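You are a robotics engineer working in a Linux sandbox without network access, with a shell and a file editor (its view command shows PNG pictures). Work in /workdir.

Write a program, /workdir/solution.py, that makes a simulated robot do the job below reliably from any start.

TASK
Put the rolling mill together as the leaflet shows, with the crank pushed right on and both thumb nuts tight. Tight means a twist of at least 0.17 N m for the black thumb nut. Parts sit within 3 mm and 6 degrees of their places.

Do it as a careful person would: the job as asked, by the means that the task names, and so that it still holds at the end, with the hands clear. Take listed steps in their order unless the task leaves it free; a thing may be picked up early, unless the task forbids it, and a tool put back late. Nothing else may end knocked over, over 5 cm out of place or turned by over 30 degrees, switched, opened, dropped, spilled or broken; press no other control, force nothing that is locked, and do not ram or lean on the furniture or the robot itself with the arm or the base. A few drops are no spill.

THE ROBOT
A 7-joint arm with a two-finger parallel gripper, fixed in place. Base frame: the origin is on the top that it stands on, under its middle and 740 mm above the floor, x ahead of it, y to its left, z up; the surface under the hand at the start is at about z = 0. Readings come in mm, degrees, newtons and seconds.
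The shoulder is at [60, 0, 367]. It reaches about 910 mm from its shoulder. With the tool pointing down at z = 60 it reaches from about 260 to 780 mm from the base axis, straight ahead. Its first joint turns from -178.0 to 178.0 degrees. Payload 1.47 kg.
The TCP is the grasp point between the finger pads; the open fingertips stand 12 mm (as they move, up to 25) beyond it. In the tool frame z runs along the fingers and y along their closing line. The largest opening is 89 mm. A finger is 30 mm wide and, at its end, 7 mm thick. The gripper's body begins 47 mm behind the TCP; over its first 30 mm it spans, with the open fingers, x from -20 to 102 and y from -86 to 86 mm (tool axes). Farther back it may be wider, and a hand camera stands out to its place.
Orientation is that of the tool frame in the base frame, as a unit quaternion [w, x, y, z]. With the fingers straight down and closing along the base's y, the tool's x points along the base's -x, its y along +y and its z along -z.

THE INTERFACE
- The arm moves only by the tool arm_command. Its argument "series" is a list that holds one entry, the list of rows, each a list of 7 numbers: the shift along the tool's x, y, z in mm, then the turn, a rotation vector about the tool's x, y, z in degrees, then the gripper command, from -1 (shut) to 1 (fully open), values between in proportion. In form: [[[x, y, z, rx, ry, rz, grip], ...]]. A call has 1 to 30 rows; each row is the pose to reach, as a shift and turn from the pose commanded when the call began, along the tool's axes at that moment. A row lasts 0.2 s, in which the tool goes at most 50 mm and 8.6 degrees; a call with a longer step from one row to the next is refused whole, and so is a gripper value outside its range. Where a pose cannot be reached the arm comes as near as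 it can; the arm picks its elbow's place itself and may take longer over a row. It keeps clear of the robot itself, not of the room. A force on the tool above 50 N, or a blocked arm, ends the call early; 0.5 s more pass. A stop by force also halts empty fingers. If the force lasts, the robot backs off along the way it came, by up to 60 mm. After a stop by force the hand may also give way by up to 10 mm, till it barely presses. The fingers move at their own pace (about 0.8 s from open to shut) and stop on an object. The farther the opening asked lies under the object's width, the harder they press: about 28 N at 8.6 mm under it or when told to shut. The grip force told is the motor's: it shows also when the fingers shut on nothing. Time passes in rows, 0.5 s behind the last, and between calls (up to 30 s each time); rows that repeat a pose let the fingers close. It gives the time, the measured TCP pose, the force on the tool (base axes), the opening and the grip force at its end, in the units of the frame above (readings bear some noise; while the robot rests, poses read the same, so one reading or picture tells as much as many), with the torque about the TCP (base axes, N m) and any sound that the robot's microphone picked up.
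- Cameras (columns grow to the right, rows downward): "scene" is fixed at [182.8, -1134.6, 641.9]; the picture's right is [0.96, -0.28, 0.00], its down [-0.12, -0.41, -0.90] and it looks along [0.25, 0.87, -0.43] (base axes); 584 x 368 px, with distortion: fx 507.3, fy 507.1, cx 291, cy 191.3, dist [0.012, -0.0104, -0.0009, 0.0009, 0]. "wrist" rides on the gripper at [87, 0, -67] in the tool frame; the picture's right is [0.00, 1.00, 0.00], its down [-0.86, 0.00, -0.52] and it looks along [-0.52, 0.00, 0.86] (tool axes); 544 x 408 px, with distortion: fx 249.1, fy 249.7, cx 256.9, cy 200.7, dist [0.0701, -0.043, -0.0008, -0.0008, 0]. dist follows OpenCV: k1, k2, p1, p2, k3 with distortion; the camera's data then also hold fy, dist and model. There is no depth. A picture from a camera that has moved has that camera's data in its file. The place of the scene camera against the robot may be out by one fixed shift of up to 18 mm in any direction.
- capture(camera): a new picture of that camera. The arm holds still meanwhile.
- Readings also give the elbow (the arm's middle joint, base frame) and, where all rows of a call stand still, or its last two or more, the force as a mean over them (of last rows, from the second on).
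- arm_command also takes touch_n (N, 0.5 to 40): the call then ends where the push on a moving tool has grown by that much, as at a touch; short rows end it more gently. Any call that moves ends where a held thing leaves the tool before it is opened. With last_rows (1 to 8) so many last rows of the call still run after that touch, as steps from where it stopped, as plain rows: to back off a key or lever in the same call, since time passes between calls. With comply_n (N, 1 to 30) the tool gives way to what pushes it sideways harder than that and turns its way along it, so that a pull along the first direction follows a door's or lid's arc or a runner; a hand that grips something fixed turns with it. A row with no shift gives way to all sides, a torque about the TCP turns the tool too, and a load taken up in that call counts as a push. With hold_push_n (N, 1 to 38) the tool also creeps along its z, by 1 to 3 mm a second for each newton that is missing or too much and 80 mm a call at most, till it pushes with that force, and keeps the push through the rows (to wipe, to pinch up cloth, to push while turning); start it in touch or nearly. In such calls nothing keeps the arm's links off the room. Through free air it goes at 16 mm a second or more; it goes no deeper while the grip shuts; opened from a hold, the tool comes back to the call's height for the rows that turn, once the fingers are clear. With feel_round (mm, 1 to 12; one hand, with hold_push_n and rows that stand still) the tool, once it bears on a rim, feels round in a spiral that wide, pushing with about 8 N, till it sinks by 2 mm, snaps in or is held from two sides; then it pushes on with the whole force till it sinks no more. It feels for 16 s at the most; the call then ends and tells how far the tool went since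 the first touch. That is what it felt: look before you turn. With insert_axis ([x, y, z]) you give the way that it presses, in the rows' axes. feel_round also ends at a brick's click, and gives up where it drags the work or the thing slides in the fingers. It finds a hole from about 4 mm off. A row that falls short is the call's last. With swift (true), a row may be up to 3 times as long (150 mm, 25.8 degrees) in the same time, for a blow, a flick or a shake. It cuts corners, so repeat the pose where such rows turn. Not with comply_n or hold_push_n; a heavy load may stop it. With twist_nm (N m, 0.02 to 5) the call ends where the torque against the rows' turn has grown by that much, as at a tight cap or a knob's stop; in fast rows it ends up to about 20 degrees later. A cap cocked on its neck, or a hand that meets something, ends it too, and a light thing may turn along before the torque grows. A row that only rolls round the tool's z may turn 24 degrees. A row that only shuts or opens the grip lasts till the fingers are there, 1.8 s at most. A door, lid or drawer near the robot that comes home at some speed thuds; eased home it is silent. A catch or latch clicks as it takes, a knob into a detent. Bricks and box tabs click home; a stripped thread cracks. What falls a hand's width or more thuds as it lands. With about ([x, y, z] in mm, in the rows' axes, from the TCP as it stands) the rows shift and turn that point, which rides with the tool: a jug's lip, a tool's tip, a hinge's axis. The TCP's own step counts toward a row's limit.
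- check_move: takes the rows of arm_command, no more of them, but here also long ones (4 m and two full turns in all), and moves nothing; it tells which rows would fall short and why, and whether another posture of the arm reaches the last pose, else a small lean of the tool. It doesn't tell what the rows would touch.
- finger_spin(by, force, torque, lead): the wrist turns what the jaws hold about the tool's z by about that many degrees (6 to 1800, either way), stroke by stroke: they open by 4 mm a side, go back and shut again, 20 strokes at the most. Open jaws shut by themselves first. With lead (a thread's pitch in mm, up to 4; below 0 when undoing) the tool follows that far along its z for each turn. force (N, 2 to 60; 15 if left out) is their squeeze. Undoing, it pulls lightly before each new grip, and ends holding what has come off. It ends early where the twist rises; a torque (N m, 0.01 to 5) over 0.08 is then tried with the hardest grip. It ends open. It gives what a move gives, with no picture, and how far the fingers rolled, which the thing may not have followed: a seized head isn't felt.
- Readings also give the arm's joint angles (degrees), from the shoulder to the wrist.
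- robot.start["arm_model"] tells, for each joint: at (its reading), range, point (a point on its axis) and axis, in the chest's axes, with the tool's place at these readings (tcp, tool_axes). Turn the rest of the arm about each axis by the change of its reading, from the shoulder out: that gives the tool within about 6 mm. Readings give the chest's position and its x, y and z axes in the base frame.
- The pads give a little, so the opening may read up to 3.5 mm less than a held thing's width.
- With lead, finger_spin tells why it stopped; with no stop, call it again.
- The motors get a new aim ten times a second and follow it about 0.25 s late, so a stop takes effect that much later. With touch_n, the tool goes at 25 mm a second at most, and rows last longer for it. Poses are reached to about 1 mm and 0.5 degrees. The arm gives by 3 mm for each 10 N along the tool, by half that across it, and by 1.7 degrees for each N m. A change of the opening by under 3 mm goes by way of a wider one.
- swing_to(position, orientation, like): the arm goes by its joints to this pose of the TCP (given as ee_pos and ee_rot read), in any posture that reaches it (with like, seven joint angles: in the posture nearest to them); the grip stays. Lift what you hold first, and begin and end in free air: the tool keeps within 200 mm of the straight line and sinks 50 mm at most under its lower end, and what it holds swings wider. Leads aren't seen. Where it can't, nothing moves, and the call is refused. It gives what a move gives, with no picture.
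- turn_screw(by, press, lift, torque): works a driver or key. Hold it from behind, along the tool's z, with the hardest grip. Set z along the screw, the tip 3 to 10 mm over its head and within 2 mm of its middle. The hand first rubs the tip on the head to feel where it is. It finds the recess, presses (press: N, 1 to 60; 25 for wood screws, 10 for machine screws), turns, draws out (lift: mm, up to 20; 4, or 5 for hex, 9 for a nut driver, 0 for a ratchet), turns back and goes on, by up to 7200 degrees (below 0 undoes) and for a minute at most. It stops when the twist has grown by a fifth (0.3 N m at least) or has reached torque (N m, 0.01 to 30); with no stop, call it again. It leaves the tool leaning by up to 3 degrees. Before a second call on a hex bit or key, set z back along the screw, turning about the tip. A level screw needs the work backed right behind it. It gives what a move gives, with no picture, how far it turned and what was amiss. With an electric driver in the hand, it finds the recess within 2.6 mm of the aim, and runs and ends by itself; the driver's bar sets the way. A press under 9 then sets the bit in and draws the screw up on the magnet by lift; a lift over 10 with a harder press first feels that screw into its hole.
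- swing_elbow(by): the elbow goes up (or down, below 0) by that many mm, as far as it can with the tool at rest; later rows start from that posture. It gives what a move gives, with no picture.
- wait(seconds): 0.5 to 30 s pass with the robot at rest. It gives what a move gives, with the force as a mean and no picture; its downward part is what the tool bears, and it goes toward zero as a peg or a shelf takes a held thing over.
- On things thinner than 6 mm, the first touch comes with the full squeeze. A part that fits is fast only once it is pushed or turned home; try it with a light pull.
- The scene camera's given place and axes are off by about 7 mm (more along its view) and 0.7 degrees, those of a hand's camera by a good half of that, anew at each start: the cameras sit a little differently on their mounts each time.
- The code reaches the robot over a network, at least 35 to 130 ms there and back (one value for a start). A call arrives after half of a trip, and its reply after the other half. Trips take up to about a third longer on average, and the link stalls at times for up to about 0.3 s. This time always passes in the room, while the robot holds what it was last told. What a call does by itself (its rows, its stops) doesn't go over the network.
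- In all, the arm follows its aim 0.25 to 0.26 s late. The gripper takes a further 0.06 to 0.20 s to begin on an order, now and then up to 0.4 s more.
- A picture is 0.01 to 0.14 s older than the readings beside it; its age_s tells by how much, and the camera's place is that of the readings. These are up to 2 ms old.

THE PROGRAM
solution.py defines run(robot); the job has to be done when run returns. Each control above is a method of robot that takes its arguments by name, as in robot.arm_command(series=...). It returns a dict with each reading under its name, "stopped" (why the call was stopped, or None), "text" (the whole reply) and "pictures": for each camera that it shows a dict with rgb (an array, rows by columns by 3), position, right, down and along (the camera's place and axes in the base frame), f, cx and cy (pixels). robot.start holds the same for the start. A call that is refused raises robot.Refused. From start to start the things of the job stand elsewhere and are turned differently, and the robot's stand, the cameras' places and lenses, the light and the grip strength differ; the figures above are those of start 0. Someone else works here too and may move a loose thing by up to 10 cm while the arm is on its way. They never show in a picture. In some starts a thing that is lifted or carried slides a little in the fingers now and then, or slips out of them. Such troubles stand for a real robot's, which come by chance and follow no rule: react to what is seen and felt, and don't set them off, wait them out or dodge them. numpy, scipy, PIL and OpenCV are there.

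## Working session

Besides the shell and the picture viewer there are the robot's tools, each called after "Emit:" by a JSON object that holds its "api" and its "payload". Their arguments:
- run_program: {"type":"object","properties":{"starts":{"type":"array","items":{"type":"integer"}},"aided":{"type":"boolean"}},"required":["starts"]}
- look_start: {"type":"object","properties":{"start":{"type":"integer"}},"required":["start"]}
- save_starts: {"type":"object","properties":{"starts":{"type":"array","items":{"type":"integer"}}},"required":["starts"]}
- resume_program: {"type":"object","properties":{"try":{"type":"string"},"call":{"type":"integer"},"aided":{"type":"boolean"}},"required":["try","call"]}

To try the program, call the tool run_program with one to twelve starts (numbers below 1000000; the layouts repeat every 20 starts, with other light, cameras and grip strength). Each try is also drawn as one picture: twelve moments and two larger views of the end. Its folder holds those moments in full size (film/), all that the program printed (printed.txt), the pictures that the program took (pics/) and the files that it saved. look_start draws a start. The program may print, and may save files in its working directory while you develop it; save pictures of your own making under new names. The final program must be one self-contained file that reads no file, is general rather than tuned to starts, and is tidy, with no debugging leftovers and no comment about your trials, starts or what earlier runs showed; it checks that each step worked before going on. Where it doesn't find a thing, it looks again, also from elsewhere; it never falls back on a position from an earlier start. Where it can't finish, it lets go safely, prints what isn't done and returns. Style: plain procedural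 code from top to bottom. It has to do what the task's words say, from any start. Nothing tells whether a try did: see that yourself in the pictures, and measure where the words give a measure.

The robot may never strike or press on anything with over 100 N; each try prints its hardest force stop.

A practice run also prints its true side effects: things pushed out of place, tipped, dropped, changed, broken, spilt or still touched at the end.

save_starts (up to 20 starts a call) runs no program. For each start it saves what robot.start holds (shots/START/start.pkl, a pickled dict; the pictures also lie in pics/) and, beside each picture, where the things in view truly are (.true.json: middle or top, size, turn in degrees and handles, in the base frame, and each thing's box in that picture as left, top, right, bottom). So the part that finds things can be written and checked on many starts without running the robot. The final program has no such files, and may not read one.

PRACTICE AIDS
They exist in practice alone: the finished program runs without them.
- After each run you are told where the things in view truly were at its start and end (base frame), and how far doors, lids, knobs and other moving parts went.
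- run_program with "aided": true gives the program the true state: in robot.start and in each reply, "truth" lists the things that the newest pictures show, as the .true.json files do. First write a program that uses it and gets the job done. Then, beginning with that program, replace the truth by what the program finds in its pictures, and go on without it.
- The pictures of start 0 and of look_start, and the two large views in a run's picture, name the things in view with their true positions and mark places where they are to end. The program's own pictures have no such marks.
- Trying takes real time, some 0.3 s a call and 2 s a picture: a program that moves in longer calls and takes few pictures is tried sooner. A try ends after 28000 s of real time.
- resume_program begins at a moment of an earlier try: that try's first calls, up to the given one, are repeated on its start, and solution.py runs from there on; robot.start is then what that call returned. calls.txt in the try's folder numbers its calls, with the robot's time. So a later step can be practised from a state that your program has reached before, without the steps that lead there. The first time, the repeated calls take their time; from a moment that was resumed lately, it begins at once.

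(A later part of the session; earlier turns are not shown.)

View /workdir/runs/029_start43/film.png

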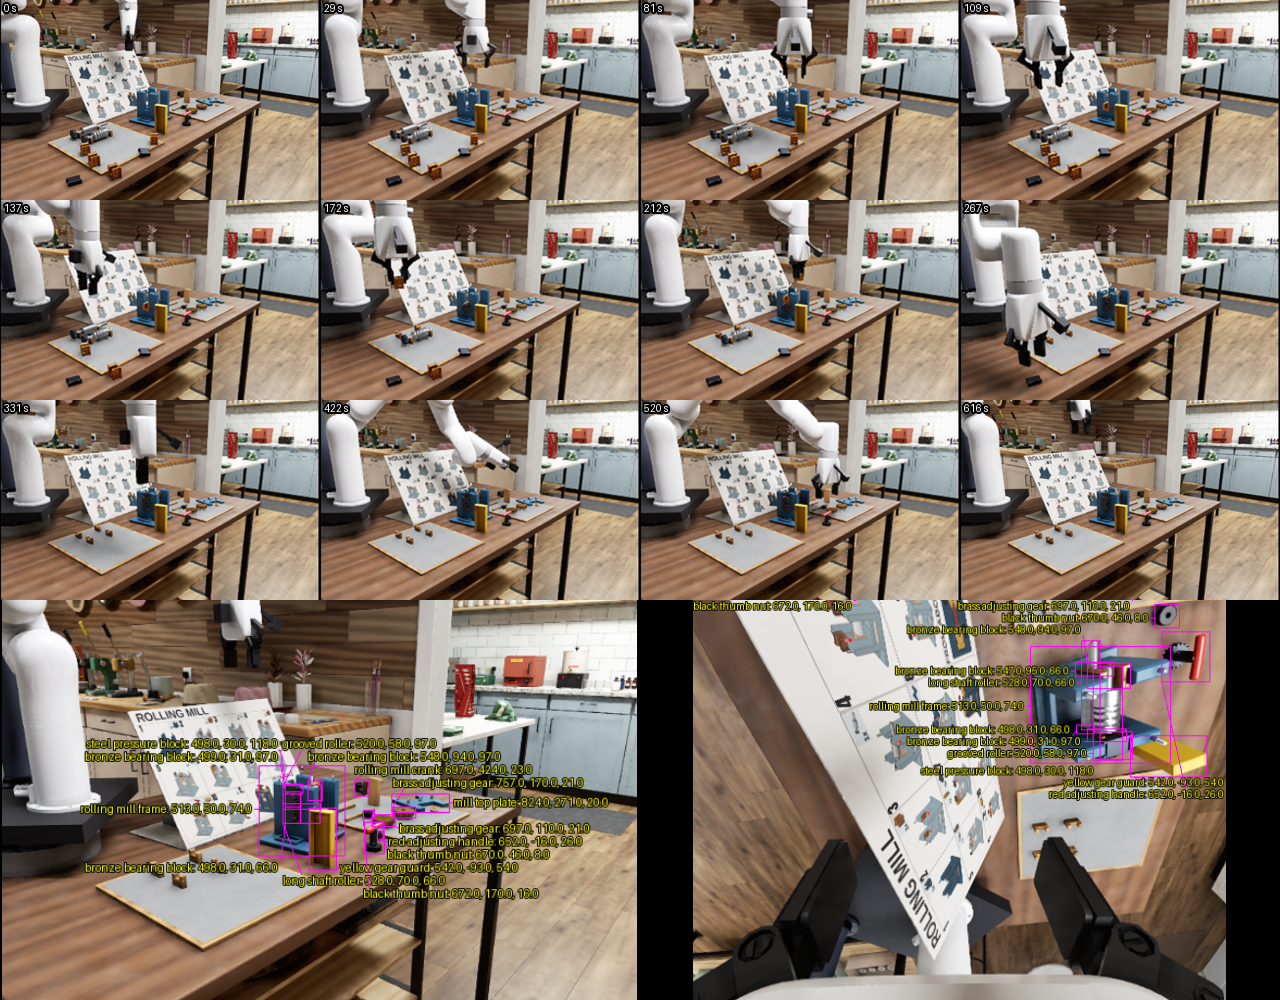

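```bash
cd /workdir && cat src/e_arm.py
```

```text
# --------------------------------------------------------------------- arm

class Trouble(Exception):
    """A step could not be done as planned."""


awkward = []


def balk(tool, why):
    """Give a move up, and mark the tool's pose as one to shun."""
    awkward.append(tool)
    raise Trouble(why)


def shunned(tools):
    """A cost for tool poses like those that have given trouble."""
    costs = np.zeros(tools.shape[:-2])
    for tool in awkward:
        near = np.linalg.norm(tools[..., :3, 3] - tool[:3, 3], axis=-1) < STAND_OFF + 25
        costs += 4 * (near & (np.sum(tools[..., :3, :3] * tool[:3, :3], (-2, -1)) > 2.85))
    return costs


def reading(reply):
    """Keep what a reply tells about the arm."""
    w, x, y, z = reply["ee_rot"]
    tool = shift(*reply["ee_pos"] - now["bias"])
    tool[:3, :3] = Rotation.from_quat([x, y, z, w]).as_matrix()
    now.update(tool=tool, gap=reply["finger_gap"], joints=np.array(reply["joint angles"], float), elbow=reply["elbow"],
               force=np.array(reply.get("mean force", reply["ft_force"]), float), stopped=reply["stopped"])
    now["thuds"] += "thud" in reply["text"]
    return reply


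def arm_poses(joints):
    """For rows of joint angles: the tool's poses, and each joint's point and axis."""
    arm = now["arm"]
    chain = np.tile(now["chest"], (len(joints), 1, 1))
    points, axes = [], []
    for i, (point, axis) in enumerate(zip(np.array(arm["point"]), unit(arm["axis"]))):
        points.append(chain[:, :3, :3] @ point + chain[:, :3, 3])
        axes.append(chain[:, :3, :3] @ axis)
        link = np.tile(np.eye(4), (len(joints), 1, 1))
        link[:, :3, :3] = Rotation.from_rotvec(np.outer(joints[:, i] - arm["at"][i], axis), degrees=True).as_matrix()
        link[:, :3, 3] = point - link[:, :3, :3] @ point
        chain = chain @ link
    tool = shift(*arm["tcp"])
    tool[:3, :3] = np.transpose(arm["tool_axes"])
    return chain @ tool, np.stack(points, 1), np.stack(axes, 1)


def postures(poses, seed=None):
    """Joint angles for tool poses, with the elbow up, and whether each is reached with room to spare."""
    poses = np.asarray(poses)
    low, high = np.transpose(now["arm"]["range"]) + np.array([[8, 5, 110, 29, 60, 25, 7], [-8, -5, -110, -4, -60, -25, -7]])
    if seed is None:
        wrist = poses[:, :3, 3] - 247 * poses[:, :3, 2] - now["shoulder"]
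        bearing = np.degrees(np.arctan2(wrist[:, 1], wrist[:, 0]))
        joints = np.tile([0.0, 15, 0, 110, 0, 55, 0], (len(poses), 1))
        joints[:, 0] = bearing
        facing = np.degrees(np.arctan2(poses[:, 1, 0] + poses[:, 0, 1], poses[:, 0, 0] - poses[:, 1, 1]))
        joints[:, 6] = (bearing - facing + 180) % 360 - 180
    else:
        joints = np.array(np.broadcast_to(seed, (len(poses), 7)))
    for _ in range(24):
        joints = np.clip(joints, low, high)
        tools, points, axes = arm_poses(joints)
        twist = Rotation.from_matrix(poses[:, :3, :3] @ tools[:, :3, :3].transpose(0, 2, 1)).as_rotvec()
        miss = np.c_[poses[:, :3, 3] - tools[:, :3, 3], 250 * twist]
        if np.abs(miss).max() < 0.2:
            break
        rates = np.concatenate([np.cross(axes, tools[:, None, :3, 3] - points), 250 * axes], 2)
        stiffness = np.where((joints <= low) | (joints >= high), 1e3, [1, 1, 8, 1, 1, 1, 1]) * 60.0
        normal = rates @ rates.transpose(0, 2, 1) + stiffness[:, :, None] * np.eye(7)
        step = np.degrees(np.linalg.solve(normal, rates @ miss[:, :, None])[:, :, 0])
        joints = joints + step / np.maximum(1, np.abs(step).max(1, keepdims=True) / 25)
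    return np.clip(joints, low, high), np.abs(miss).max(1) < 1.5


def posture_at(pose):
    return postures([pose])[0][0]


def room(poses, joints, gap, others, held=None, most=25.0):
    """For each tool pose, how far arm, hand and held part stay from the table and other things, up to a limit."""
    poses = np.asarray(poses)
    bodies = [(hand_model(round(gap)), poses)] + ([(MODELS[held["kind"]], poses @ held["grip"])] if held else [])
    least = np.full(len(poses), float(most))
    for model, at in bodies:
        least = np.minimum(least, (at[:, 2, :3] @ model["corners"].T).min(1) + at[:, 2, 3])
        for thing in others:
            least = np.minimum(least, distances(model, at, MODELS[thing["kind"]], thing["pose"], float(most)))
    if joints is None:
        return least
    _, points, axes = arm_poses(joints)
    balls = [(poses[:, :3, 3] - back * poses[:, :3, 2], 48) for back in (200, 247)]
    balls += [(points[:, 4] - back * axes[:, 4], 62) for back in (0, 60, 120, 180, 240, 300)]
    for centres, radius in balls:
        least = np.minimum(least, centres[:, 2] - radius)
        for thing in others:
            if thing["kind"] in ("frame", "easel", "guard", "stand"):
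                least = np.minimum(least, -inside(thing, centres) - radius)
    return least


def between(a, b, pace=46.0, turning=8.0):
    """Poses on the straight way from a to b, a row apart."""
    step = inverse(a) @ b
    n = max(1, int(np.ceil(max(np.linalg.norm(step[:3, 3]) / pace, np.linalg.norm(turn_of(step)) / turning))))
    return [a @ part_of(step, k / n) for k in range(1, n + 1)]


def arrived(reply, aim):
    """Keep track of the arm after a move toward an aim. True if nothing stopped it."""
    reading(reply)
    slipped = now["held"] and abs(now["gap"] - now["held"]["gap"]) > 4
    now["aim"] = now["tool"] if now["stopped"] or slipped or aim is None else aim @ part_of(inverse(aim) @ now["tool"], 0.3)
    if slipped:
        raise Trouble("it slipped in the fingers or out of them")
    return not now["stopped"]


def follow(poses, opening=None, **options):
    """Send the tool through poses, one a row. True if it got to the last one."""
    if opening is not None:
        now["opening"] = opening
    grip = float(np.clip(2 * now["opening"] / FULL_OPENING - 1, -1, 1))
    while poses:
        steps = [inverse(now["aim"]) @ pose for pose in poses[:30]]
        steps = list(itertools.takewhile(lambda step: np.linalg.norm(turn_of(step)) < 150, steps))
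        rows = [[*map(float, step[:3, 3]), *map(float, turn_of(step)), grip] for step in steps]
        aim, poses = poses[len(steps) - 1], poses[len(steps):]
        if not arrived(now["robot"].arm_command(series=[rows], **options), None if "hold_push_n" in options else aim):
            return False
    return True


def through(poses, pace=46.0):
    """Send the tool from one pose straight to the next."""
    return follow([row for a, b in zip([now["aim"], *poses], poses) for row in between(a, b, pace)])


def straight(goal, opening=None, pace=46.0, **options):
    return follow(between(now["aim"], goal, pace), opening, **options)


def azimuth_of(point):
    return np.degrees(np.arctan2(*(point[:2] - now["shoulder"][:2])[::-1]))


def upright_tool(azimuth, radius, height, twist):
    """The tool pointing down; with no twist its camera is on the side away from the robot."""
    return shift(*now["shoulder"][:2], height) @ turn(Z * azimuth) @ shift(radius) @ turn(Z * twist) @ turn(X * 180)


def raised(pose, joints, height):
    """A pose and its posture with the tool lifted to a height, straightened on the way and kept from the ends of its reach."""
    place, along, lift = pose[:3, 3], pose[:3, 2], height - pose[2, 3]
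    if lift < 12:
        return pose, joints
    pose = shift(*place) @ turn(unit(np.cross(along, -Z)) * np.clip(lift / 4 - 10, 0, angle_between(along, -Z))) @ shift(*-place) @ pose
    out = (place - 247 * pose[:3, 2] - now["shoulder"]) * (1, 1, 0)
    move = unit(out) * np.clip(np.clip(np.linalg.norm(out), 290, 620) - np.linalg.norm(out), -lift * 0.8, lift / 2) + lift * Z
    joints = postures([shift(*move) @ pose], joints)[0]
    return arm_poses(joints)[0][0], joints[0]


def joint_way(first, last, pitch=2):
    return np.linspace(first, last, int(np.abs(last - first).max() / pitch) + 2)


def lowest_way(goal, joints, gap):
    """The lowest free way to a pose: where its swing begins and where it ends, each with its posture.
    It may be as tight as its two ends are only near them."""
    start, first, held, ways = now["aim"], now["joints"], now["held"], []
    ends, wide = np.array([start, goal]), 20 + (MODELS[held["kind"]]["radius"] / 3 if held else 0)
    tight = room(ends, np.array([first, joints]), gap, things, held, 20) - 1.5
    near = np.linalg.norm((goal - start)[:2, 3]) < 130
    for height in [0] * int(near) + [130] * bool(held) + [190, 250, 320, 380, 440]:
        up, over = raised(start, first, height), raised(goal, joints, height)
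        rise, across, fall = between(start, up[0], 22, 4), joint_way(up[1], over[1]), between(over[0], goal, 22, 4)
        poses = np.vstack([rise, arm_poses(across)[0], fall])
        way = np.vstack([np.linspace(first, up[1], len(rise)), across, np.linspace(over[1], joints, len(fall))])
        rooms = room(poses, way, gap, things, held, wide + 1)
        needs = np.minimum(wide, (tight + 0.2 * np.linalg.norm(poses[:, None, :2, 3] - ends[:, :2, 3], axis=2)).min(1))
        sag = ends[:, 2, 3].min() - poses[:, 2, 3].min()
        if rooms.min() >= min(*tight, 4):
            ways.append((min((rooms - needs).min(), 4 - sag / 4), up, over))
        if ways and ways[-1][0] >= 0:
            break
    if not ways:
        balk(goal, "no free way")
    return max(ways, key=lambda way: way[0])[1:]


def swing(goal, joints):
    """Go to a pose by the joints, in legs so short that each stays near a straight line. True if nothing stopped the arm."""
    for legs in range(int(np.abs(joints - now["joints"]).max() / 150) + 1, 8):
        way = np.linspace(now["joints"], joints, 8 * legs + 1)
        poses = arm_poses(way)[0]
        places = poses[:, :3, 3]
        off = places[:-1] - np.vstack([np.linspace(a, b, 8, endpoint=False) for a, b in zip(places[::8], places[8::8])])
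        if np.linalg.norm(off, axis=1).max() < 150 and off[:, 2].min() > -35:
            break
    for pose, posture in zip([*poses[8:-1:8], goal], way[8::8]):
        x, y, z, w = Rotation.from_matrix(pose[:3, :3]).as_quat()
        was = now["joints"]  #dev
        try:
            reply = now["robot"].swing_to(position=(pose[:3, 3] + now["bias"]).tolist(), orientation=[w, x, y, z], like=posture.tolist())
            there = arrived(reply, pose)
        except now["robot"].Refused:
            log("  REFUSED", now["joints"].round(), posture.round(), sys.exc_info()[1])  #dev
            there = through([*arm_poses(joint_way(now["joints"], posture, 3))[0][1:-1], pose])
        finally:  #dev
            if np.abs(now["joints"] - posture).max() > 10: log("  SWUNG", was.round(), posture.round(), now["joints"].round(), now["stopped"])  #dev
        if not there:
            return False
    return True


def travel(goal, joints, opening=None):
    """Take the tool to a pose and the arm to a posture: straight up, across by the joints, and straight down."""
    opening = now["opening"] if opening is None else opening
    for _ in range(3):
        up, over = lowest_way(goal, joints, now["gap"] if now["held"] else opening)
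        if (up[0] is not now["aim"] or opening != now["opening"]) and not straight(up[0], opening):
            balk(goal, f"stopped on the way: {now['stopped']}")
        if np.abs(up[1] - now["joints"]).max() < 10:
            break
    if not swing(*over) or over[0] is not goal and not straight(goal):
        balk(goal, f"stopped on the way: {now['stopped']}")
    if differ(now["tool"], goal)[0] > 4:
        log("LATE", np.round(differ(now["tool"], goal), 1), now["joints"].round(), joints.round())  #dev
        swing(goal, joints)
    if differ(now["tool"], goal)[0] > 6:
        log("SHORT", np.round(differ(now["tool"], goal), 1), now["joints"].round(), joints.round())  #dev
        now["aim"] = now["tool"]
        balk(goal, "the arm falls short")
    if np.abs(now["joints"] - joints).max() > 15: log("  DRIFT", joints.round(), now["joints"].round())  #dev


def begin(robot):
    """Note the arm's build and where it stands."""
    chest = shift(*robot.start["chest position"])
    chest[:3, :3] = np.transpose(robot.start["chest axes"])
    arm = robot.start["arm_model"]
    now.update(robot=robot, arm=arm, chest=chest, shoulder=carry(chest, arm["point"][0]), opening=FULL_OPENING, held=None, retreat=[], thuds=0)
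    reading(robot.start)
    now["aim"] = now["tool"]
```

```bash
cd /workdir && cat src/g_plan.py
```

```text
# ------------------------------------------------------------------ grasps

# Where a part can be pinched: middle, closing line, width, and how much less it is liked.
HOLDS = {
    "bearing": [((0, 0, 22), X, 24, 0), ((0, 0, 12), X, 24, 1), ((0, 0, 16), Y, 34, 2)] + [((6 * a, 0, 21), Y, 34, 2.5) for a in BOTH],
    "pressure block": [((0, 0, 7), X, 24, 0), ((0, 0, 7), Y, 34, 2), ((0, 0, 6), Z, 12, 3)],
    "long roller": [((-4, 0, 0), Y, 30, 0)],
    "grooved roller": [((-7, 0, 0), Y, 30, 0)],
    "guard": [((-1, 0, 87), Y, 44, 0), ((-1, 0, 98), Y, 44, 0.7), ((0, 0, 90), X, 19, 2), ((0, 0, 14), Y, 44, 3)],
    "plate": [((0, 0, 6), Y, 36, 0), ((40, 35, 6), X, 22, 3), ((40, -35, 6), X, 22, 3)],
    "nut": [((0, 0, 10.5), Y, 25, 0), ((0, 0, 8), Y, 25, 1.5), ((0, 0, 7.5), Z, 15, 3)],
    "gear": [((0, 0, 6.5), Y, 48, 0)],
    "handle": [((0, 0, 30), Y, 15, 0), ((0, 0, 46), X, 56, 2)] + [((0, 0, 6.5), carry(turn(Z * a), X), 33, 2) for a in range(0, 180, 30)],
    "crank": [((0, 0, 0), X, 25, 2), ((22, 0, -39.7), Z, 14, 3)] + [((3, 0, 0), carry(turn(X * a), Y), 22, 0) for a in range(-36, 37, 18)],
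}
# Where that middle lies on the pads: how far from their end, how far aside, and how much less it is liked.
PAD_SPOTS = [(11, 0, 0), (7, 0, 0.4), (4, 0, 1)] + [(deep, aside * a, cost) for a in BOTH for deep, aside, cost in
                                                     ((6, 6, 0.9), (3, 7, 1.7), (4.5, 10, 1.9), (3, 12, 3.4))]
ROUND = {"long roller": X, "grooved roller": X, "nut": Z, "gear": Z}


def make_choice(kind, tools, widths, costs, rough=False):
    """A choice of grasps: the tool's poses in a part's own axes, the widths held and the costs; only those where the hand fits round it."""
    tools, widths, costs = np.array(tools), np.array(widths), np.array(costs, float)
    fits = np.isfinite(costs)
    for width in set(widths):
        fits[widths == width] &= distances(hand_model(width + 3), tools[widths == width], MODELS[kind], np.eye(4), 3) > 0.5
    return dict(tools=tools[fits], widths=widths[fits], costs=costs[fits], rough=rough)


@functools.cache
def grasps(kind):
    tools, widths, costs = [], [], []
    for (middle, closing, width, cost), side, (deep, aside, more) in itertools.product(HOLDS[kind], BOTH, PAD_SPOTS):
        square = shift(*middle)
        ahead = X if closing[2] else -Z
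        square[:3, :3] = np.transpose([np.cross(closing * side, ahead), closing * side, ahead])
        for angle in np.arange(0, 360, 10):
            tools.append(square @ turn(Y * angle) @ shift(aside, 0, deep - fingertip(width)))
            widths.append(width)
            costs.append(cost + more)
    return make_choice(kind, tools, widths, costs)


def one_grasp(tool, width):
    return dict(tools=tool[None], widths=np.array([width]), costs=np.zeros(1), rough=False)


def rough_grasps(part):
    """Grasps that pinch a part from any side as it lies, for when none of its faces can be met squarely."""
    skin, middles = carry(part["pose"], MODELS[part["kind"]]["skin"]), {hold[0] for hold in HOLDS[part["kind"]]}
    tools, widths, costs = [], [], []
    for middle, yaw, lean in itertools.product(middles, range(0, 360, 15), range(-60, 61, 15)):
        square = shift(*carry(part["pose"], middle)) @ turn(Z * yaw) @ turn(Y * (180 + lean))
        for deep, aside, cost in PAD_SPOTS:
            points = carry(inverse(square), skin) - (aside, 0, deep)
            points = points[(np.abs(points[:, 0]) < 15) & (np.abs(points[:, 2] + 19) < 19)]
            low, high = (points[:, 1].min(), points[:, 1].max()) if len(points) else (0, 0)
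            if 8 < high - low < 70:
                skew = angle_between(points[points[:, 1] > high - 1.5].mean(0) - points[points[:, 1] < low + 1.5].mean(0), Y)
                tools.append(inverse(part["pose"]) @ square @ shift(aside, (low + high) / 2, deep - fingertip(high - low)))
                widths.append(round(high - low))
                costs.append(cost + (skew / 12) ** 2 if skew < 40 else np.inf)
    return make_choice(part["kind"], tools, widths, costs, rough=True)


def like_poses(kind, pose):
    """The poses in which a part looks and works the same."""
    step = 10 if "roller" in kind else MODELS[kind]["period"] or 10
    return [pose @ turn(ROUND.get(kind, Z) * angle) for angle in range(0, 360, step)]


def holds_at(kind, poses, way, others, choice=None, fall=0):
    """The table of a choice of grasps (rows) on a part at any of the poses (columns), with a first guess at their costs.
    The way lists the shifts that take the part clear of its place. Fall is how far above it the part may be let go."""
    choice = choice or grasps(kind)
    given = len(choice["tools"]) == 1
    tools = np.array(poses)[None] @ choice["tools"][:, None]
    along, places = tools[..., :3, 2], tools[..., :3, 3]
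    lean = np.degrees(np.arccos(np.clip(-along[..., 2], -1, 1)))
    wrist = places - 247 * along - now["shoulder"]
    axial = np.sum(wrist * along, -1)
    stretch = np.hypot(axial, np.linalg.norm(wrist - axial[..., None] * along, axis=-1) - 76)
    facing = np.arctan2(tools[..., 1, 0] + tools[..., 0, 1], tools[..., 0, 0] - tools[..., 1, 1])
    twist = np.abs((np.degrees(np.arctan2(wrist[..., 1], wrist[..., 0]) - facing) + 180) % 360 - 180)
    x, y, z, height = np.moveaxis(tools[..., 2, :], -1, 0)
    widths = choice["widths"][:, None]
    clear = height - [min(8, carry(pose, MODELS[kind]["corners"])[:, 2].min()) for pose in poses]
    clear += np.min([fingertip(widths) * z - 15 * abs(x) - (widths / 2 + 7) * abs(y), 103 * x - 56 * z - 3, -56 * x - 68 * z - 3], 0)
    rise = np.clip(2.5 - clear, 0, fall)
    tools[..., 2, 3] += rise
    costs = (lean / 30) ** 2 + (twist / 160) ** 4 + (np.maximum(stretch - 600, 0) / 35) ** 2 + (np.maximum(280 - stretch, 0) / 50) ** 2
    costs += rise / 3 + shunned(tools) + 4 * np.maximum(stretch - 644, 0)
    costs[(lean > 66) | (twist > 167) | (stretch > 649) | (clear + rise < 1.2)] = np.inf
    return dict(kind=kind, poses=poses, way=way, others=others, choice=choice, tools=tools, guesses=costs,
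                costs=costs.copy(), sifted=np.isinf(costs) | given, slack=1.5 * given, tried={})


def cramped(least):
    return np.where(least < 1.2, np.inf, np.maximum(0, 6 - least) ** 2 / 8)


def sift_holds(table, elsewhere):
    """Add to the guessed costs of the most promising entries how cramped the shut hand is."""
    rows, columns = np.nonzero(~table["sifted"])
    best = np.argpartition(table["costs"][rows, columns] + elsewhere[rows], min(150, len(rows) - 1))[:151]
    widths = table["choice"]["widths"][rows[best]]
    for width in set(widths):
        entries = rows[best[widths == width]], columns[best[widths == width]]
        table["costs"][entries] += cramped(room(table["tools"][entries], None, width, table["others"], most=6))
        table["sifted"][entries] = True


def try_hold(table, row, column):
    """Check one entry of such a table for reach and room all the way in and out, and put its true cost in."""
    kind, tool = table["kind"], table["tools"][row, column]
    grip, width = inverse(table["choice"]["tools"][row]), table["choice"]["widths"][row]
    part = dict(kind=kind, pose=tool @ grip)
    drawn = [shift(*step) @ tool for step in [(0, 0, 0), *table["way"]]]
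    backs = [tool @ shift(z=-back) for back in (0, 10, 25, 50, STAND_OFF)]
    joints, reached = postures(drawn + backs)
    openings = np.minimum(width + np.array([18, 11, 6]), FULL_OPENING)
    rooms = np.zeros(len(openings))
    if reached.all():
        rooms += [room(backs, joints[len(drawn):], opening, table["others"] + [part], most=10).min() for opening in openings]
    best = np.argmax(rooms + 0.05 * openings)
    least = min(rooms[best], room(drawn, joints[:len(drawn)], width, table["others"], most=10).min())
    table["costs"][row, column] = table["guesses"][row, column] + cramped(least + table["slack"])
    if np.isinf(table["costs"][row, column]):
        table["costs"] += 0.4 * (np.einsum("rcij,ij->rc", table["tools"][..., :3, :3], tool[:3, :3]) > 2.98)
    table["tried"][row, column] = dict(pose=part["pose"], grip=grip, width=width, rough=table["choice"]["rough"],
                                       column=column, opening=openings[best], way=table["way"],
                                       clear_posture=joints[len(drawn) - 1], back_posture=joints[-1])


def choose_grasp(*tables):
    """The best grasp that works in all the tables: its entry in each of them, or None."""
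    for _ in range(400):
        least = [tables[0]["choice"]["costs"]] + [table["costs"].min(1) for table in tables]
        totals = sum(least)
        if not np.isfinite(totals).any():
            break
        row = int(totals.argmin())
        entries = [(table, row, int(table["costs"][row].argmin())) for table in tables]
        unsifted = [k for k, (table, row, column) in enumerate(entries) if not table["sifted"][row, column]]
        untried = [entry for entry in entries if entry[1:] not in entry[0]["tried"]]
        if unsifted:
            k = unsifted[-1]
            sift_holds(tables[k], sum(least[:k + 1] + least[k + 2:]))
        elif untried:
            try_hold(*untried[-1])
        else:
            return [dict(table["tried"][row, column], cost=totals[row]) for table, row, column in entries]
```

```bash
cd /workdir && cat src/i_job.py
```

```text
# --------------------------------------------------------------- the steps

def make_step(kind, x, y, z, mouth):
    """A part's seat in the frame's axes, the way that leads clear of it, and how far out on that way it first meets its guide."""
    rise = 162 - z - MODELS[kind]["corners"][:, 2].min()
    way = [X * 36, X * 36 + Z * rise / 2, X * 36 + Z * rise] if kind == "crank" else [Z * rise * share for share in (0.25, 0.5, 1)]
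    return dict(kind=kind, place=shift(x, y, z), way=way, mouth=mouth)


NUT_TRAVEL = 6
STEPS = [make_step("bearing", -40, 0, 50, 76), make_step("bearing", 40, 0, 50, 76), make_step("long roller", 0, 0, 66, 28),
         make_step("bearing", -40, 0, 81, 45), make_step("bearing", 40, 0, 81, 45), make_step("grooved roller", 0, 0, 97, 28),
         make_step("pressure block", -40, 0, 112, 14), make_step("pressure block", 40, 0, 112, 14),
         make_step("guard", -62.9, 0, 12.2, 7), make_step("plate", 0, 0, 126, 22.4),
         make_step("nut", 40, 40, 136 + NUT_TRAVEL, 6.4), make_step("nut", -40, -40, 136 + NUT_TRAVEL, 6.4),
         make_step("gear", -40, 0, 136, 13.5), make_step("gear", 40, 0, 136, 13.5), make_step("handle", 0, 0, 136, 13.5),
         make_step("crank", 63.8, 0, 66, 28)]


def seat_of(step):
    return known("frame")["pose"] @ step["place"]


def way_of(step):
    return [known("frame")["pose"][:3, :3] @ shifted for shifted in step["way"]]


def seats(step, others, choice=None):
    return holds_at(step["kind"], like_poses(step["kind"], seat_of(step)), way_of(step), others, choice)


def sits(part, step, leeway=1):
    kind, pose, seat = part["kind"], part["pose"], seat_of(step)
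    if kind in ROUND:
        angle = angle_between(pose[:3, :3] @ ROUND[kind], seat[:3, :3] @ ROUND[kind])
    else:
        angle = min(differ(pose, like)[1] for like in like_poses(kind, seat))
    log(f"  sits {(inverse(seat) @ pose)[:3, 3].round(1)} {angle:.1f}") if differ(pose, seat)[0] < 30 else 0  #dev
    return differ(pose, seat)[0] < 2.7 * leeway and angle < 5.5 * leeway


def move_mill(change):
    for thing in things:
        if thing.get("seated"):
            thing["pose"] = change @ thing["pose"]


def sight_mill(picture, kind="frame"):
    """Follow the mill's small shifts by one of its big parts."""
    anchor = known(kind)
    screens = screens_for(anchor)
    pose = refine(kind, anchor["pose"], [picture], ON_TABLE, (4, 2.5, 1.5, 1), screens, most=600)
    merit = agreement(kind, pose, [picture], screens, 0.15)
    log(f"  {kind} merit {merit:.2f} moved {(inverse(anchor['pose']) @ pose)[:2, 3].round(1)} {yaw_of(inverse(anchor['pose']) @ pose):.1f}")  #dev
    if merit < 0.33 or differ(pose, anchor["pose"])[0] > 6:
        known("frame")["sure"] = False
        raise Trouble("the mill isn't where it was")
    if differ(pose, anchor["pose"])[0] < 3.5:
        pose = refine(kind, anchor["pose"], [picture], np.array([0.3, 0.3, 0, 0, 0, 0.2]), (3, 2, 1.5, 1), screens, most=600)
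        log(f"   firm {(inverse(anchor['pose']) @ pose)[:2, 3].round(1)} {yaw_of(inverse(anchor['pose']) @ pose):.1f}")  #dev
    move_mill(pose @ inverse(anchor["pose"]))


def find_mill_again():
    frame = known("frame")
    views = views_of(centre_of(frame), 3, 340, 100)
    found = find_frame(views)
    starts = [frame["pose"]] + ([] if found is None else [found, found @ turn(Z * 180)])
    poses = [refine("frame", start, views, ON_TABLE, (5, 3, 2, 1.5, 1), most=600) for start in starts]
    merits = [agreement("frame", pose, views) - differ(pose, frame["pose"])[1] / 1500 for pose in poses]
    log("  mill again", np.round(merits, 2), [np.round(differ(pose, frame["pose"]), 1) for pose in poses])  #dev
    if max(merits) < 0.2:
        raise Trouble("the mill isn't to be seen")
    move_mill(poses[np.argmax(merits)] @ inverse(frame["pose"]))
    frame["sure"] = True


def locate(step):
    """A loose part for a step, with its pose well known; None if there is none to be found."""
    kind, arcs, leads = step["kind"], ARCS * 2, []
    for _ in range(30):
        loose = [thing for thing in loose_things() if thing["kind"] == kind]
        part = max(loose, key=lambda part: (bool(part.get("handled")), part["sure"], part["merit"]), default=None)
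        if part and part["sure"]:
            return part
        if part:
            if not examine(part) and part["merit"] > 0.45:
                hunt(kind, centre_of(part))
        elif leads:
            things.append(leads.pop(0))
        elif arcs:
            leads = leads_for(kind, sweep(*arcs.pop(0)))
            log("  leads", kind, [(round(float(t["merit"]), 2), centre_of(t).round().tolist(), round(angle_between(t["pose"][:3, 2], Z))) for t in leads])  #dev


def short_of(kind, rest, pose):
    """Attitudes from which a part that now lies in a pose settles into a rest: that one, and some on the way there."""
    up = min((like[2, :3] for like in like_poses(kind, pose)), key=lambda up: angle_between(up, rest[2, :3]) - up[0])
    return [rest @ turn(unit(np.cross(up, rest[2, :3])) * angle) for angle in (0, 10, 20)[:1 if kind in TOP_HEAVY else 3]]


def way_up(part):
    """The shifts that take a loose part clear of its place: straight up, or out from under the robot's stand."""
    lifted = np.array([shift(z=height) @ part["pose"] for height in (30, 60, 90)])
    if distances(MODELS[part["kind"]], lifted, MODELS["stand"], np.eye(4)).min() > 12:
        return LIFT
    out = 45 * unit((centre_of(part) - MODELS["stand"]["middle"]) * (1, 1, 0))
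    return [Z * 20, Z * 21 + out, Z * 60 + out]


def plan_stopover(part, lying, attitude, goals, dearest=np.inf):
    """A plan to lay a part on a free spot so that a second grasp takes it on to one of the goals; or None."""
    aside = set_downs(part, resting_poses(part, [attitude]))
    for _ in range(12):
        second = choose_grasp(aside, goals)
        if not second or second[0]["cost"] > dearest:
            break
        first = choose_grasp(lying, set_downs(part, like_poses(part["kind"], second[0]["pose"]), lying["choice"]))
        if first:
            return part, first[0], [first[1]["pose"]]
        aside["costs"][:, second[0]["column"]] = aside["guesses"][:, second[0]["column"]] = np.inf


def plan_aside(part, lift):
    """A plan that takes a part to a free spot, as upright as may be, or such that it can be set upright next; or None."""
    kind, pose = part["kind"], part["pose"]
    lying, rough = holds_at(kind, like_poses(kind, pose), lift, besides(part)), holds_at(kind, [pose], lift, besides(part), rough_grasps(part))
    better = [set_downs(part, resting_poses(part, short_of(kind, rest, pose))) for rest in MODELS[kind]["rests"] if rest[2, 2] > pose[2, 2] + 0.3]
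    for goals in better:
        holds = choose_grasp(lying, goals)
        if holds:
            return part, holds[0], [holds[1]["pose"]]
    for table in (lying, rough):
        plan = next(filter(None, (plan_stopover(part, table, pose, goals) for goals in better)), None)
        holds = plan or choose_grasp(table, set_downs(part, resting_poses(part, [pose]), table["choice"]))
        if holds:
            return plan or (part, holds[0], [holds[1]["pose"]])


def plan_move(part, step):
    """What to pick up, by which hold, and where to put it down if no one grasp takes the part to its seat."""
    kind, others, lift = part["kind"], besides(part), way_up(part)
    if distances(MODELS[kind], part["pose"][None], MODELS["frame"], known("frame")["pose"])[0] < 6 and centre_of(part)[2] > 30:
        lift = way_of(step) if differ(part["pose"], seat_of(step))[0] < step["mouth"] else [Z * 20, Z * 50, Z * (185 - centre_of(part)[2])]
    lying, seated = holds_at(kind, like_poses(kind, part["pose"]), lift, others), seats(step, others)
    direct = choose_grasp(lying, seated)
    cost = direct[0]["cost"] if direct else np.inf
    plan = cost > 7 and plan_stopover(part, lying, np.eye(4), seated, cost - 3)
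    plan = plan or ((part, direct[0], []) if direct else plan_aside(part, lift))
    neighbours = [t for t in loose_things() if t is not part and differ(t["pose"], part["pose"])[0] < 130]
    for neighbour in sorted(neighbours, key=lambda t: differ(t["pose"], part["pose"])[0]):
        plan = plan or plan_aside(neighbour, way_up(neighbour))
    if not plan:
        save("stuck")  #dev
        part["sure"] = False
        doubts.append(dict(part))
        raise Trouble("no way to grasp it")
    return plan


def tap_round(goal, mouth):
    """Set a part down lightly at one spot after the other round its aim, till it sinks in. How far short of the goal it ends."""
    for k in range(32):
        x, y = np.sqrt(k) * 0.5 * np.cos(2.4 * k), np.sqrt(k) * 0.3 * np.sin(2.4 * k)
        aim = shift(*known("frame")["pose"][:3, :2] @ (x, y)) @ goal
        through([shift(z=max(0, mouth + 4 - (now["aim"] - aim)[2, 3])) @ now["aim"], shift(z=mouth + 4) @ aim], 20)
        short = feel_toward(aim, Z, [mouth, 0], 3, 10)
        log(f"  tap {x:.1f} {y:.1f} {short:.1f}")  #dev
        if short < mouth - 3.5:
            break
    return short


def set_in(step, goal):
    """Take the held part by feel along its guide. How far short of the goal it ends."""
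    outward = unit(way_of(step)[0])
    corner = [shift(*way_of(step)[0]) @ goal] * (step["kind"] == "crank")
    now["retreat"] = [*corner, now["aim"]]
    through([*corner, shift(*outward * (step["mouth"] + 4)) @ goal], 20)
    if step["kind"] == "guard":
        return tap_round(goal, step["mouth"])
    base = now["force"]  #dev
    short = feel_toward(goal, outward, [step["mouth"], 0], 8, 10)
    log(f"  insert off {(inverse(seat_of(step)) @ (now['tool'] - goal))[:3, 3].round(1)} {bool(now['stopped'])} force {((now['force'] - base) @ seat_of(step)[:3, :3]).round(1)} gap {now['gap']}")  #dev
    for _ in range(3):
        if short > 2:
            follow([now["aim"]] * 2, hold_push_n=12, feel_round=3, insert_axis=(-outward @ now["aim"][:3, :3]).tolist())
            short = (now["tool"] - goal)[:3, 3] @ outward
            log("  feel:", now["stopped"], (inverse(seat_of(step)) @ (now['tool'] - goal))[:3, 3].round(1), ((now['force'] - base) @ seat_of(step)[:3, :3]).round(1), now["text"].count("heard") and now["text"].split("heard")[1])  #dev
            note("feel", snap())  #dev
    return short


def check_seat(part, step, felt_home):
    """Look whether a part that was let go sits; where it was felt to, a rougher agreement will do."""
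    kind, seat, picture, screens = part["kind"], part["pose"], snap(), screens_for(part)
    note("after", picture)  #dev
    play = np.r_[1 + 4 * (step["way"][0] != 0), 3, 3, 3]
    pose = refine(kind, seat, [picture], play, screens=screens, axes=seat_of(step)[:3, :3])
    merit = agreement(kind, pose, [picture], screens, 0.2)
    log(f"  after merit {merit:.2f} {felt_home}")  #dev
    part["sure"] = merit > (0.4 if felt_home else 0.55) and sits(dict(part, pose=pose), step)
    if not part["sure"]:
        found = examine(part) or hunt(kind, centre_of(part))
        if felt_home and (not found or sits(found, step, 2)):
            things[:] = besides(found) + [dict(part, sure=True)]


def insert(step, hold):
    """Bring the held part over its seat, set it in, and look whether it sits."""
    part, like = now["held"], inverse(seat_of(step)) @ hold["pose"]
    travel(shift(*hold["way"][-1]) @ hold["pose"] @ inverse(part["grip"]), hold["clear_posture"])
    picture = snap()
    note("hover", picture)  #dev
    if not measure_grip(picture):
        part["tries"] = np.inf
        raise Trouble("it doesn't sit in the fingers as it did")
    sight_mill(picture, "plate" if step["kind"] in ("gear", "handle") else "frame")
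    part["tries"] += 1
    short = set_in(step, seat_of(step) @ like @ inverse(part["grip"]))
    if short > min(5, step["mouth"] - 3) or short < -7:
        raise Trouble("it won't go in")
    thuds = now["thuds"]
    let_go(hold)
    part["pose"] = seat_of(step) @ like
    check_seat(part, step, -4 < short < 2 and thuds == now["thuds"])


def get_clear(step):
    """After a trouble: draw back, and look for what was dropped or moved."""
    part, place = now["held"], now["tool"][:3, 3]
    if part and abs(now["gap"] - part["gap"]) > 4:
        now["held"] = None
        set_fingers(0)
        part.update(gap=now["gap"], width=max(part["width"], round(now["gap"])), tries=np.inf)
        now["held"] = part if now["gap"] > 3 else None
    draw_back()
    if not known("frame")["sure"]:
        find_mill_again()
    if part and not now["held"]:
        hunt(step["kind"], place, [seat_of(step)])


def fit(step):
    """Get a part onto its seat, with new attempts where something goes wrong."""
    for _ in range(30):
        try:
            get_clear(step)
            if now["held"]:
                holds = now["held"]["tries"] < 2 and choose_grasp(seats(step, things, present_grasp()))
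                if holds:
                    insert(step, holds[0])
                else:
                    put_down()
                continue
            part = locate(step)
            if not part:
                break
            if sits(part, step):
                part["seated"] = True
                return part
            part, hold, aside = plan_move(part, step)
            log(f" {part['kind']} {'ROUGH ' * hold['rough']}aside={bool(aside)} cost {hold['cost']:.1f} lean {angle_between((hold['pose'] @ inverse(hold['grip']))[:3, 2], -Z):.0f} call {now['robot'].calls} t={now['clock']:.0f}")  #dev
            if not part["sure"]:
                examine(part)
                continue
            pick(part, hold)
            if aside:
                put_down(aside)
        except (Trouble, now["robot"].Refused) as trouble:
            print(f"{step['kind']}: {trouble}")
    raise Trouble(f"the {step['kind']} couldn't be fitted")


def spin_nut(tool, loosen):
    """Come down round a nut and turn it till the twist is well over what is asked. True if it got there."""
    now["retreat"] = [now["aim"]]
    straight(tool @ shift(z=-20), pace=22)
    if feel_toward(tool, Z, [], 6, 0) > 2.5:
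        raise Trouble("the fingers met something")
    for by in [-240] * loosen + [1800] * 3:
        reply = reading(now["robot"].finger_spin(by=by, force=15, torque=0.26 if by > 0 else 0.4, lead=float(np.sign(by))))
        now.update(aim=now["tool"], opening=now["gap"])
        log("  spin", reply["clock"], (inverse(tool) @ now['tool'])[:3, 3].round(1), reply["fingers rolled"], reply["strokes"], reply["stopped"], now["text"].count("heard") and now["text"].split("heard")[1])  #dev
        if now["stopped"] and by > 0:
            break
    tight = "torque asked for" in (now["stopped"] or "")
    set_fingers(max(now["gap"], 36))
    now["retreat"] = [now["aim"] @ shift(z=-back) for back in (10, 22, 40, STAND_OFF)]
    draw_back()
    return tight


def tighten(nut, step):
    """Screw down a nut that has been set on its stud, and see that it bears on the plate."""
    spin, tight = one_grasp(shift(z=10.5) @ turn(X * 180) @ shift(z=4.5 - fingertip(25)), 25), False
    for attempt in range(5):
        try:
            get_clear(step)
            holds = choose_grasp(holds_at("nut", like_poses("nut", nut["pose"]), LIFT[:1], besides(nut), spin))
            if not holds:
                break
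            tool = holds[0]["pose"] @ inverse(holds[0]["grip"])
            travel(tool @ shift(z=-STAND_OFF), holds[0]["back_posture"], holds[0]["opening"])
            picture, screens, before = snap(), screens_for(nut), nut["pose"]
            note("nut", picture)  #dev
            sight_mill(picture)
            poses = [refine("nut", shift(z=-down) @ seat_of(step), [picture], np.r_[0, 0, 9, 0, 0, 0], screens=screens) for down in (0, 3, 6)]
            nut["pose"] = max(poses, key=lambda pose: agreement("nut", pose, [picture], screens))
            rise = (nut["pose"] - seat_of(step))[2, 3] + NUT_TRAVEL
            log(f"  nut rise {rise:.1f} merit {agreement('nut', nut['pose'], [picture], screens):.2f} tight {tight}")  #dev
            if tight and rise < 2.5:
                return
            tight = spin_nut(shift(*(nut["pose"] - before)[:3, 3]) @ tool, loosen=tight)
        except (Trouble, now["robot"].Refused) as trouble:
            print(f"nut: {trouble}")
    raise Trouble("a nut couldn't be tightened")


def take_stock(pictures):
    """Find the loose parts: first those that are plainly seen, then the rest between them."""
    for plainly in (True, False):
        for part in find_parts(pictures, list(filter(lacking, WANTED)), centre_of(known("frame")), 560):
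            kind, pose = part["kind"], part["pose"]
            part["sure"] = part["merit"] > 0.52 and rested(kind, pose) is not None and (pose[2, 2] > 0.9 or "roller" in kind)
            if lacking(kind) and (part["sure"] if plainly else part["merit"] > 0.33):
                things.append(part)


def survey():
    """Find the frame, the easel, the trays and the parts, and the camera's true seat on the hand."""
    del things[1:]
    straight(shift(z=max(0, 370 - now["aim"][2, 3])) @ now["aim"])
    pose = upright_tool(-35, 250, 350, 0)
    travel(pose, posture_at(pose))
    pictures = [snap()]
    now["white"] = white_of(pictures)
    for arc in ARCS:
        pictures += sweep(*arc)
        pose = find_frame(pictures)
        if pose is not None:
            break
    else:
        raise Trouble("the frame isn't to be found")
    frame = dict(kind="frame", pose=pose, seated=True, sure=True)
    frame["pose"] = refine("frame", pose, best_views(pictures, centre_of(frame), 8), ON_TABLE, (4, 3, 2, 1.5), calibrate=True)
    things.append(frame)
    things.append(find_easel(pictures))
    pictures += views_of(centre_of(frame), 4, 260, 85)
    views = best_views(pictures, centre_of(frame), 10)
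    pose = max([frame["pose"], frame["pose"] @ turn(Z * 180)], key=lambda pose: agreement("frame", pose, views))
    frame["pose"] = refine("frame", pose, views, ON_TABLE, (4, 3, 2, 1.5, 1, 1), calibrate=True, most=600)
    log(f"frame {frame['pose'][:2, 3].round(1)} {yaw_of(frame['pose']):.1f} merit {agreement('frame', frame['pose'], views):.2f} easel {things[2]['merit']:.2f} mount {now['mount'][:3, 3].round(1)} {turn_of(now['mount']).round(2)} white {now['white'].round(2)}")  #dev
    if agreement("frame", frame["pose"], views) < 0.3:
        raise Trouble("the frame isn't clearly seen")
    places = list(plain_oblongs(pictures, 276, 250, 2))
    for place in sorted(places, key=lambda place: differ(place, now["tool"])[0]):
        pictures += views_of(place[:3, 3], 2, 330, 100)
    things.extend(find_trays(pictures, places))
    pickle.dump(dict(pictures=slim(pictures), things=slim(things), mount=now["mount"], white=now["white"]), open("survey.pkl", "wb"))  #dev
    take_stock(pictures)
    log("found", " ".join(f"{t['kind'][:4]} {t['merit']:.2f}{'' if t.get('sure', 1) else '?'}" for t in things[2:]))  #dev


def withdraw():
    """Put down what is still held, and raise the hand clear of everything."""
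    if now["held"] and now["gap"] < 3:
        now["held"] = None
    draw_back()
    if now["held"]:
        put_down()
    pose = upright_tool(azimuth_of(now["tool"][:3, 3]), 400, 360, 0)
    travel(pose, posture_at(pose), FULL_OPENING)


def insist(action):
    """Carry an action out, in up to three goes. True if it got done."""
    for _ in range(3):
        try:
            action()
            return True
        except (Trouble, now["robot"].Refused) as trouble:
            print(trouble)
    return False


def run(robot):
    first = dev_begin(robot)  #dev
    if first is None:  #dev
        first = 0 if insist(survey) else None  #dev
    left = STEPS[first:] if first is not None else list(STEPS)  #dev
    #final begin(robot)
    #final left = list(STEPS)
    try:
        if first is None:  #dev
        #final if not insist(survey):
            raise Trouble("the table couldn't be made out")
        while left:
            save(16 - len(left))  #dev
            part = fit(left[0])
            if part["kind"] == "nut" and os.path.exists("/workdir/my/nospin"): left.pop(0); continue  #dev
            if part["kind"] == "nut":
                tighten(part, left[0])
            left.pop(0)
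    except Trouble as trouble:
        print(f"Not done: {', '.join(step['kind'] for step in left)} ({trouble})")
    insist(withdraw)
    save("end")  #dev
```

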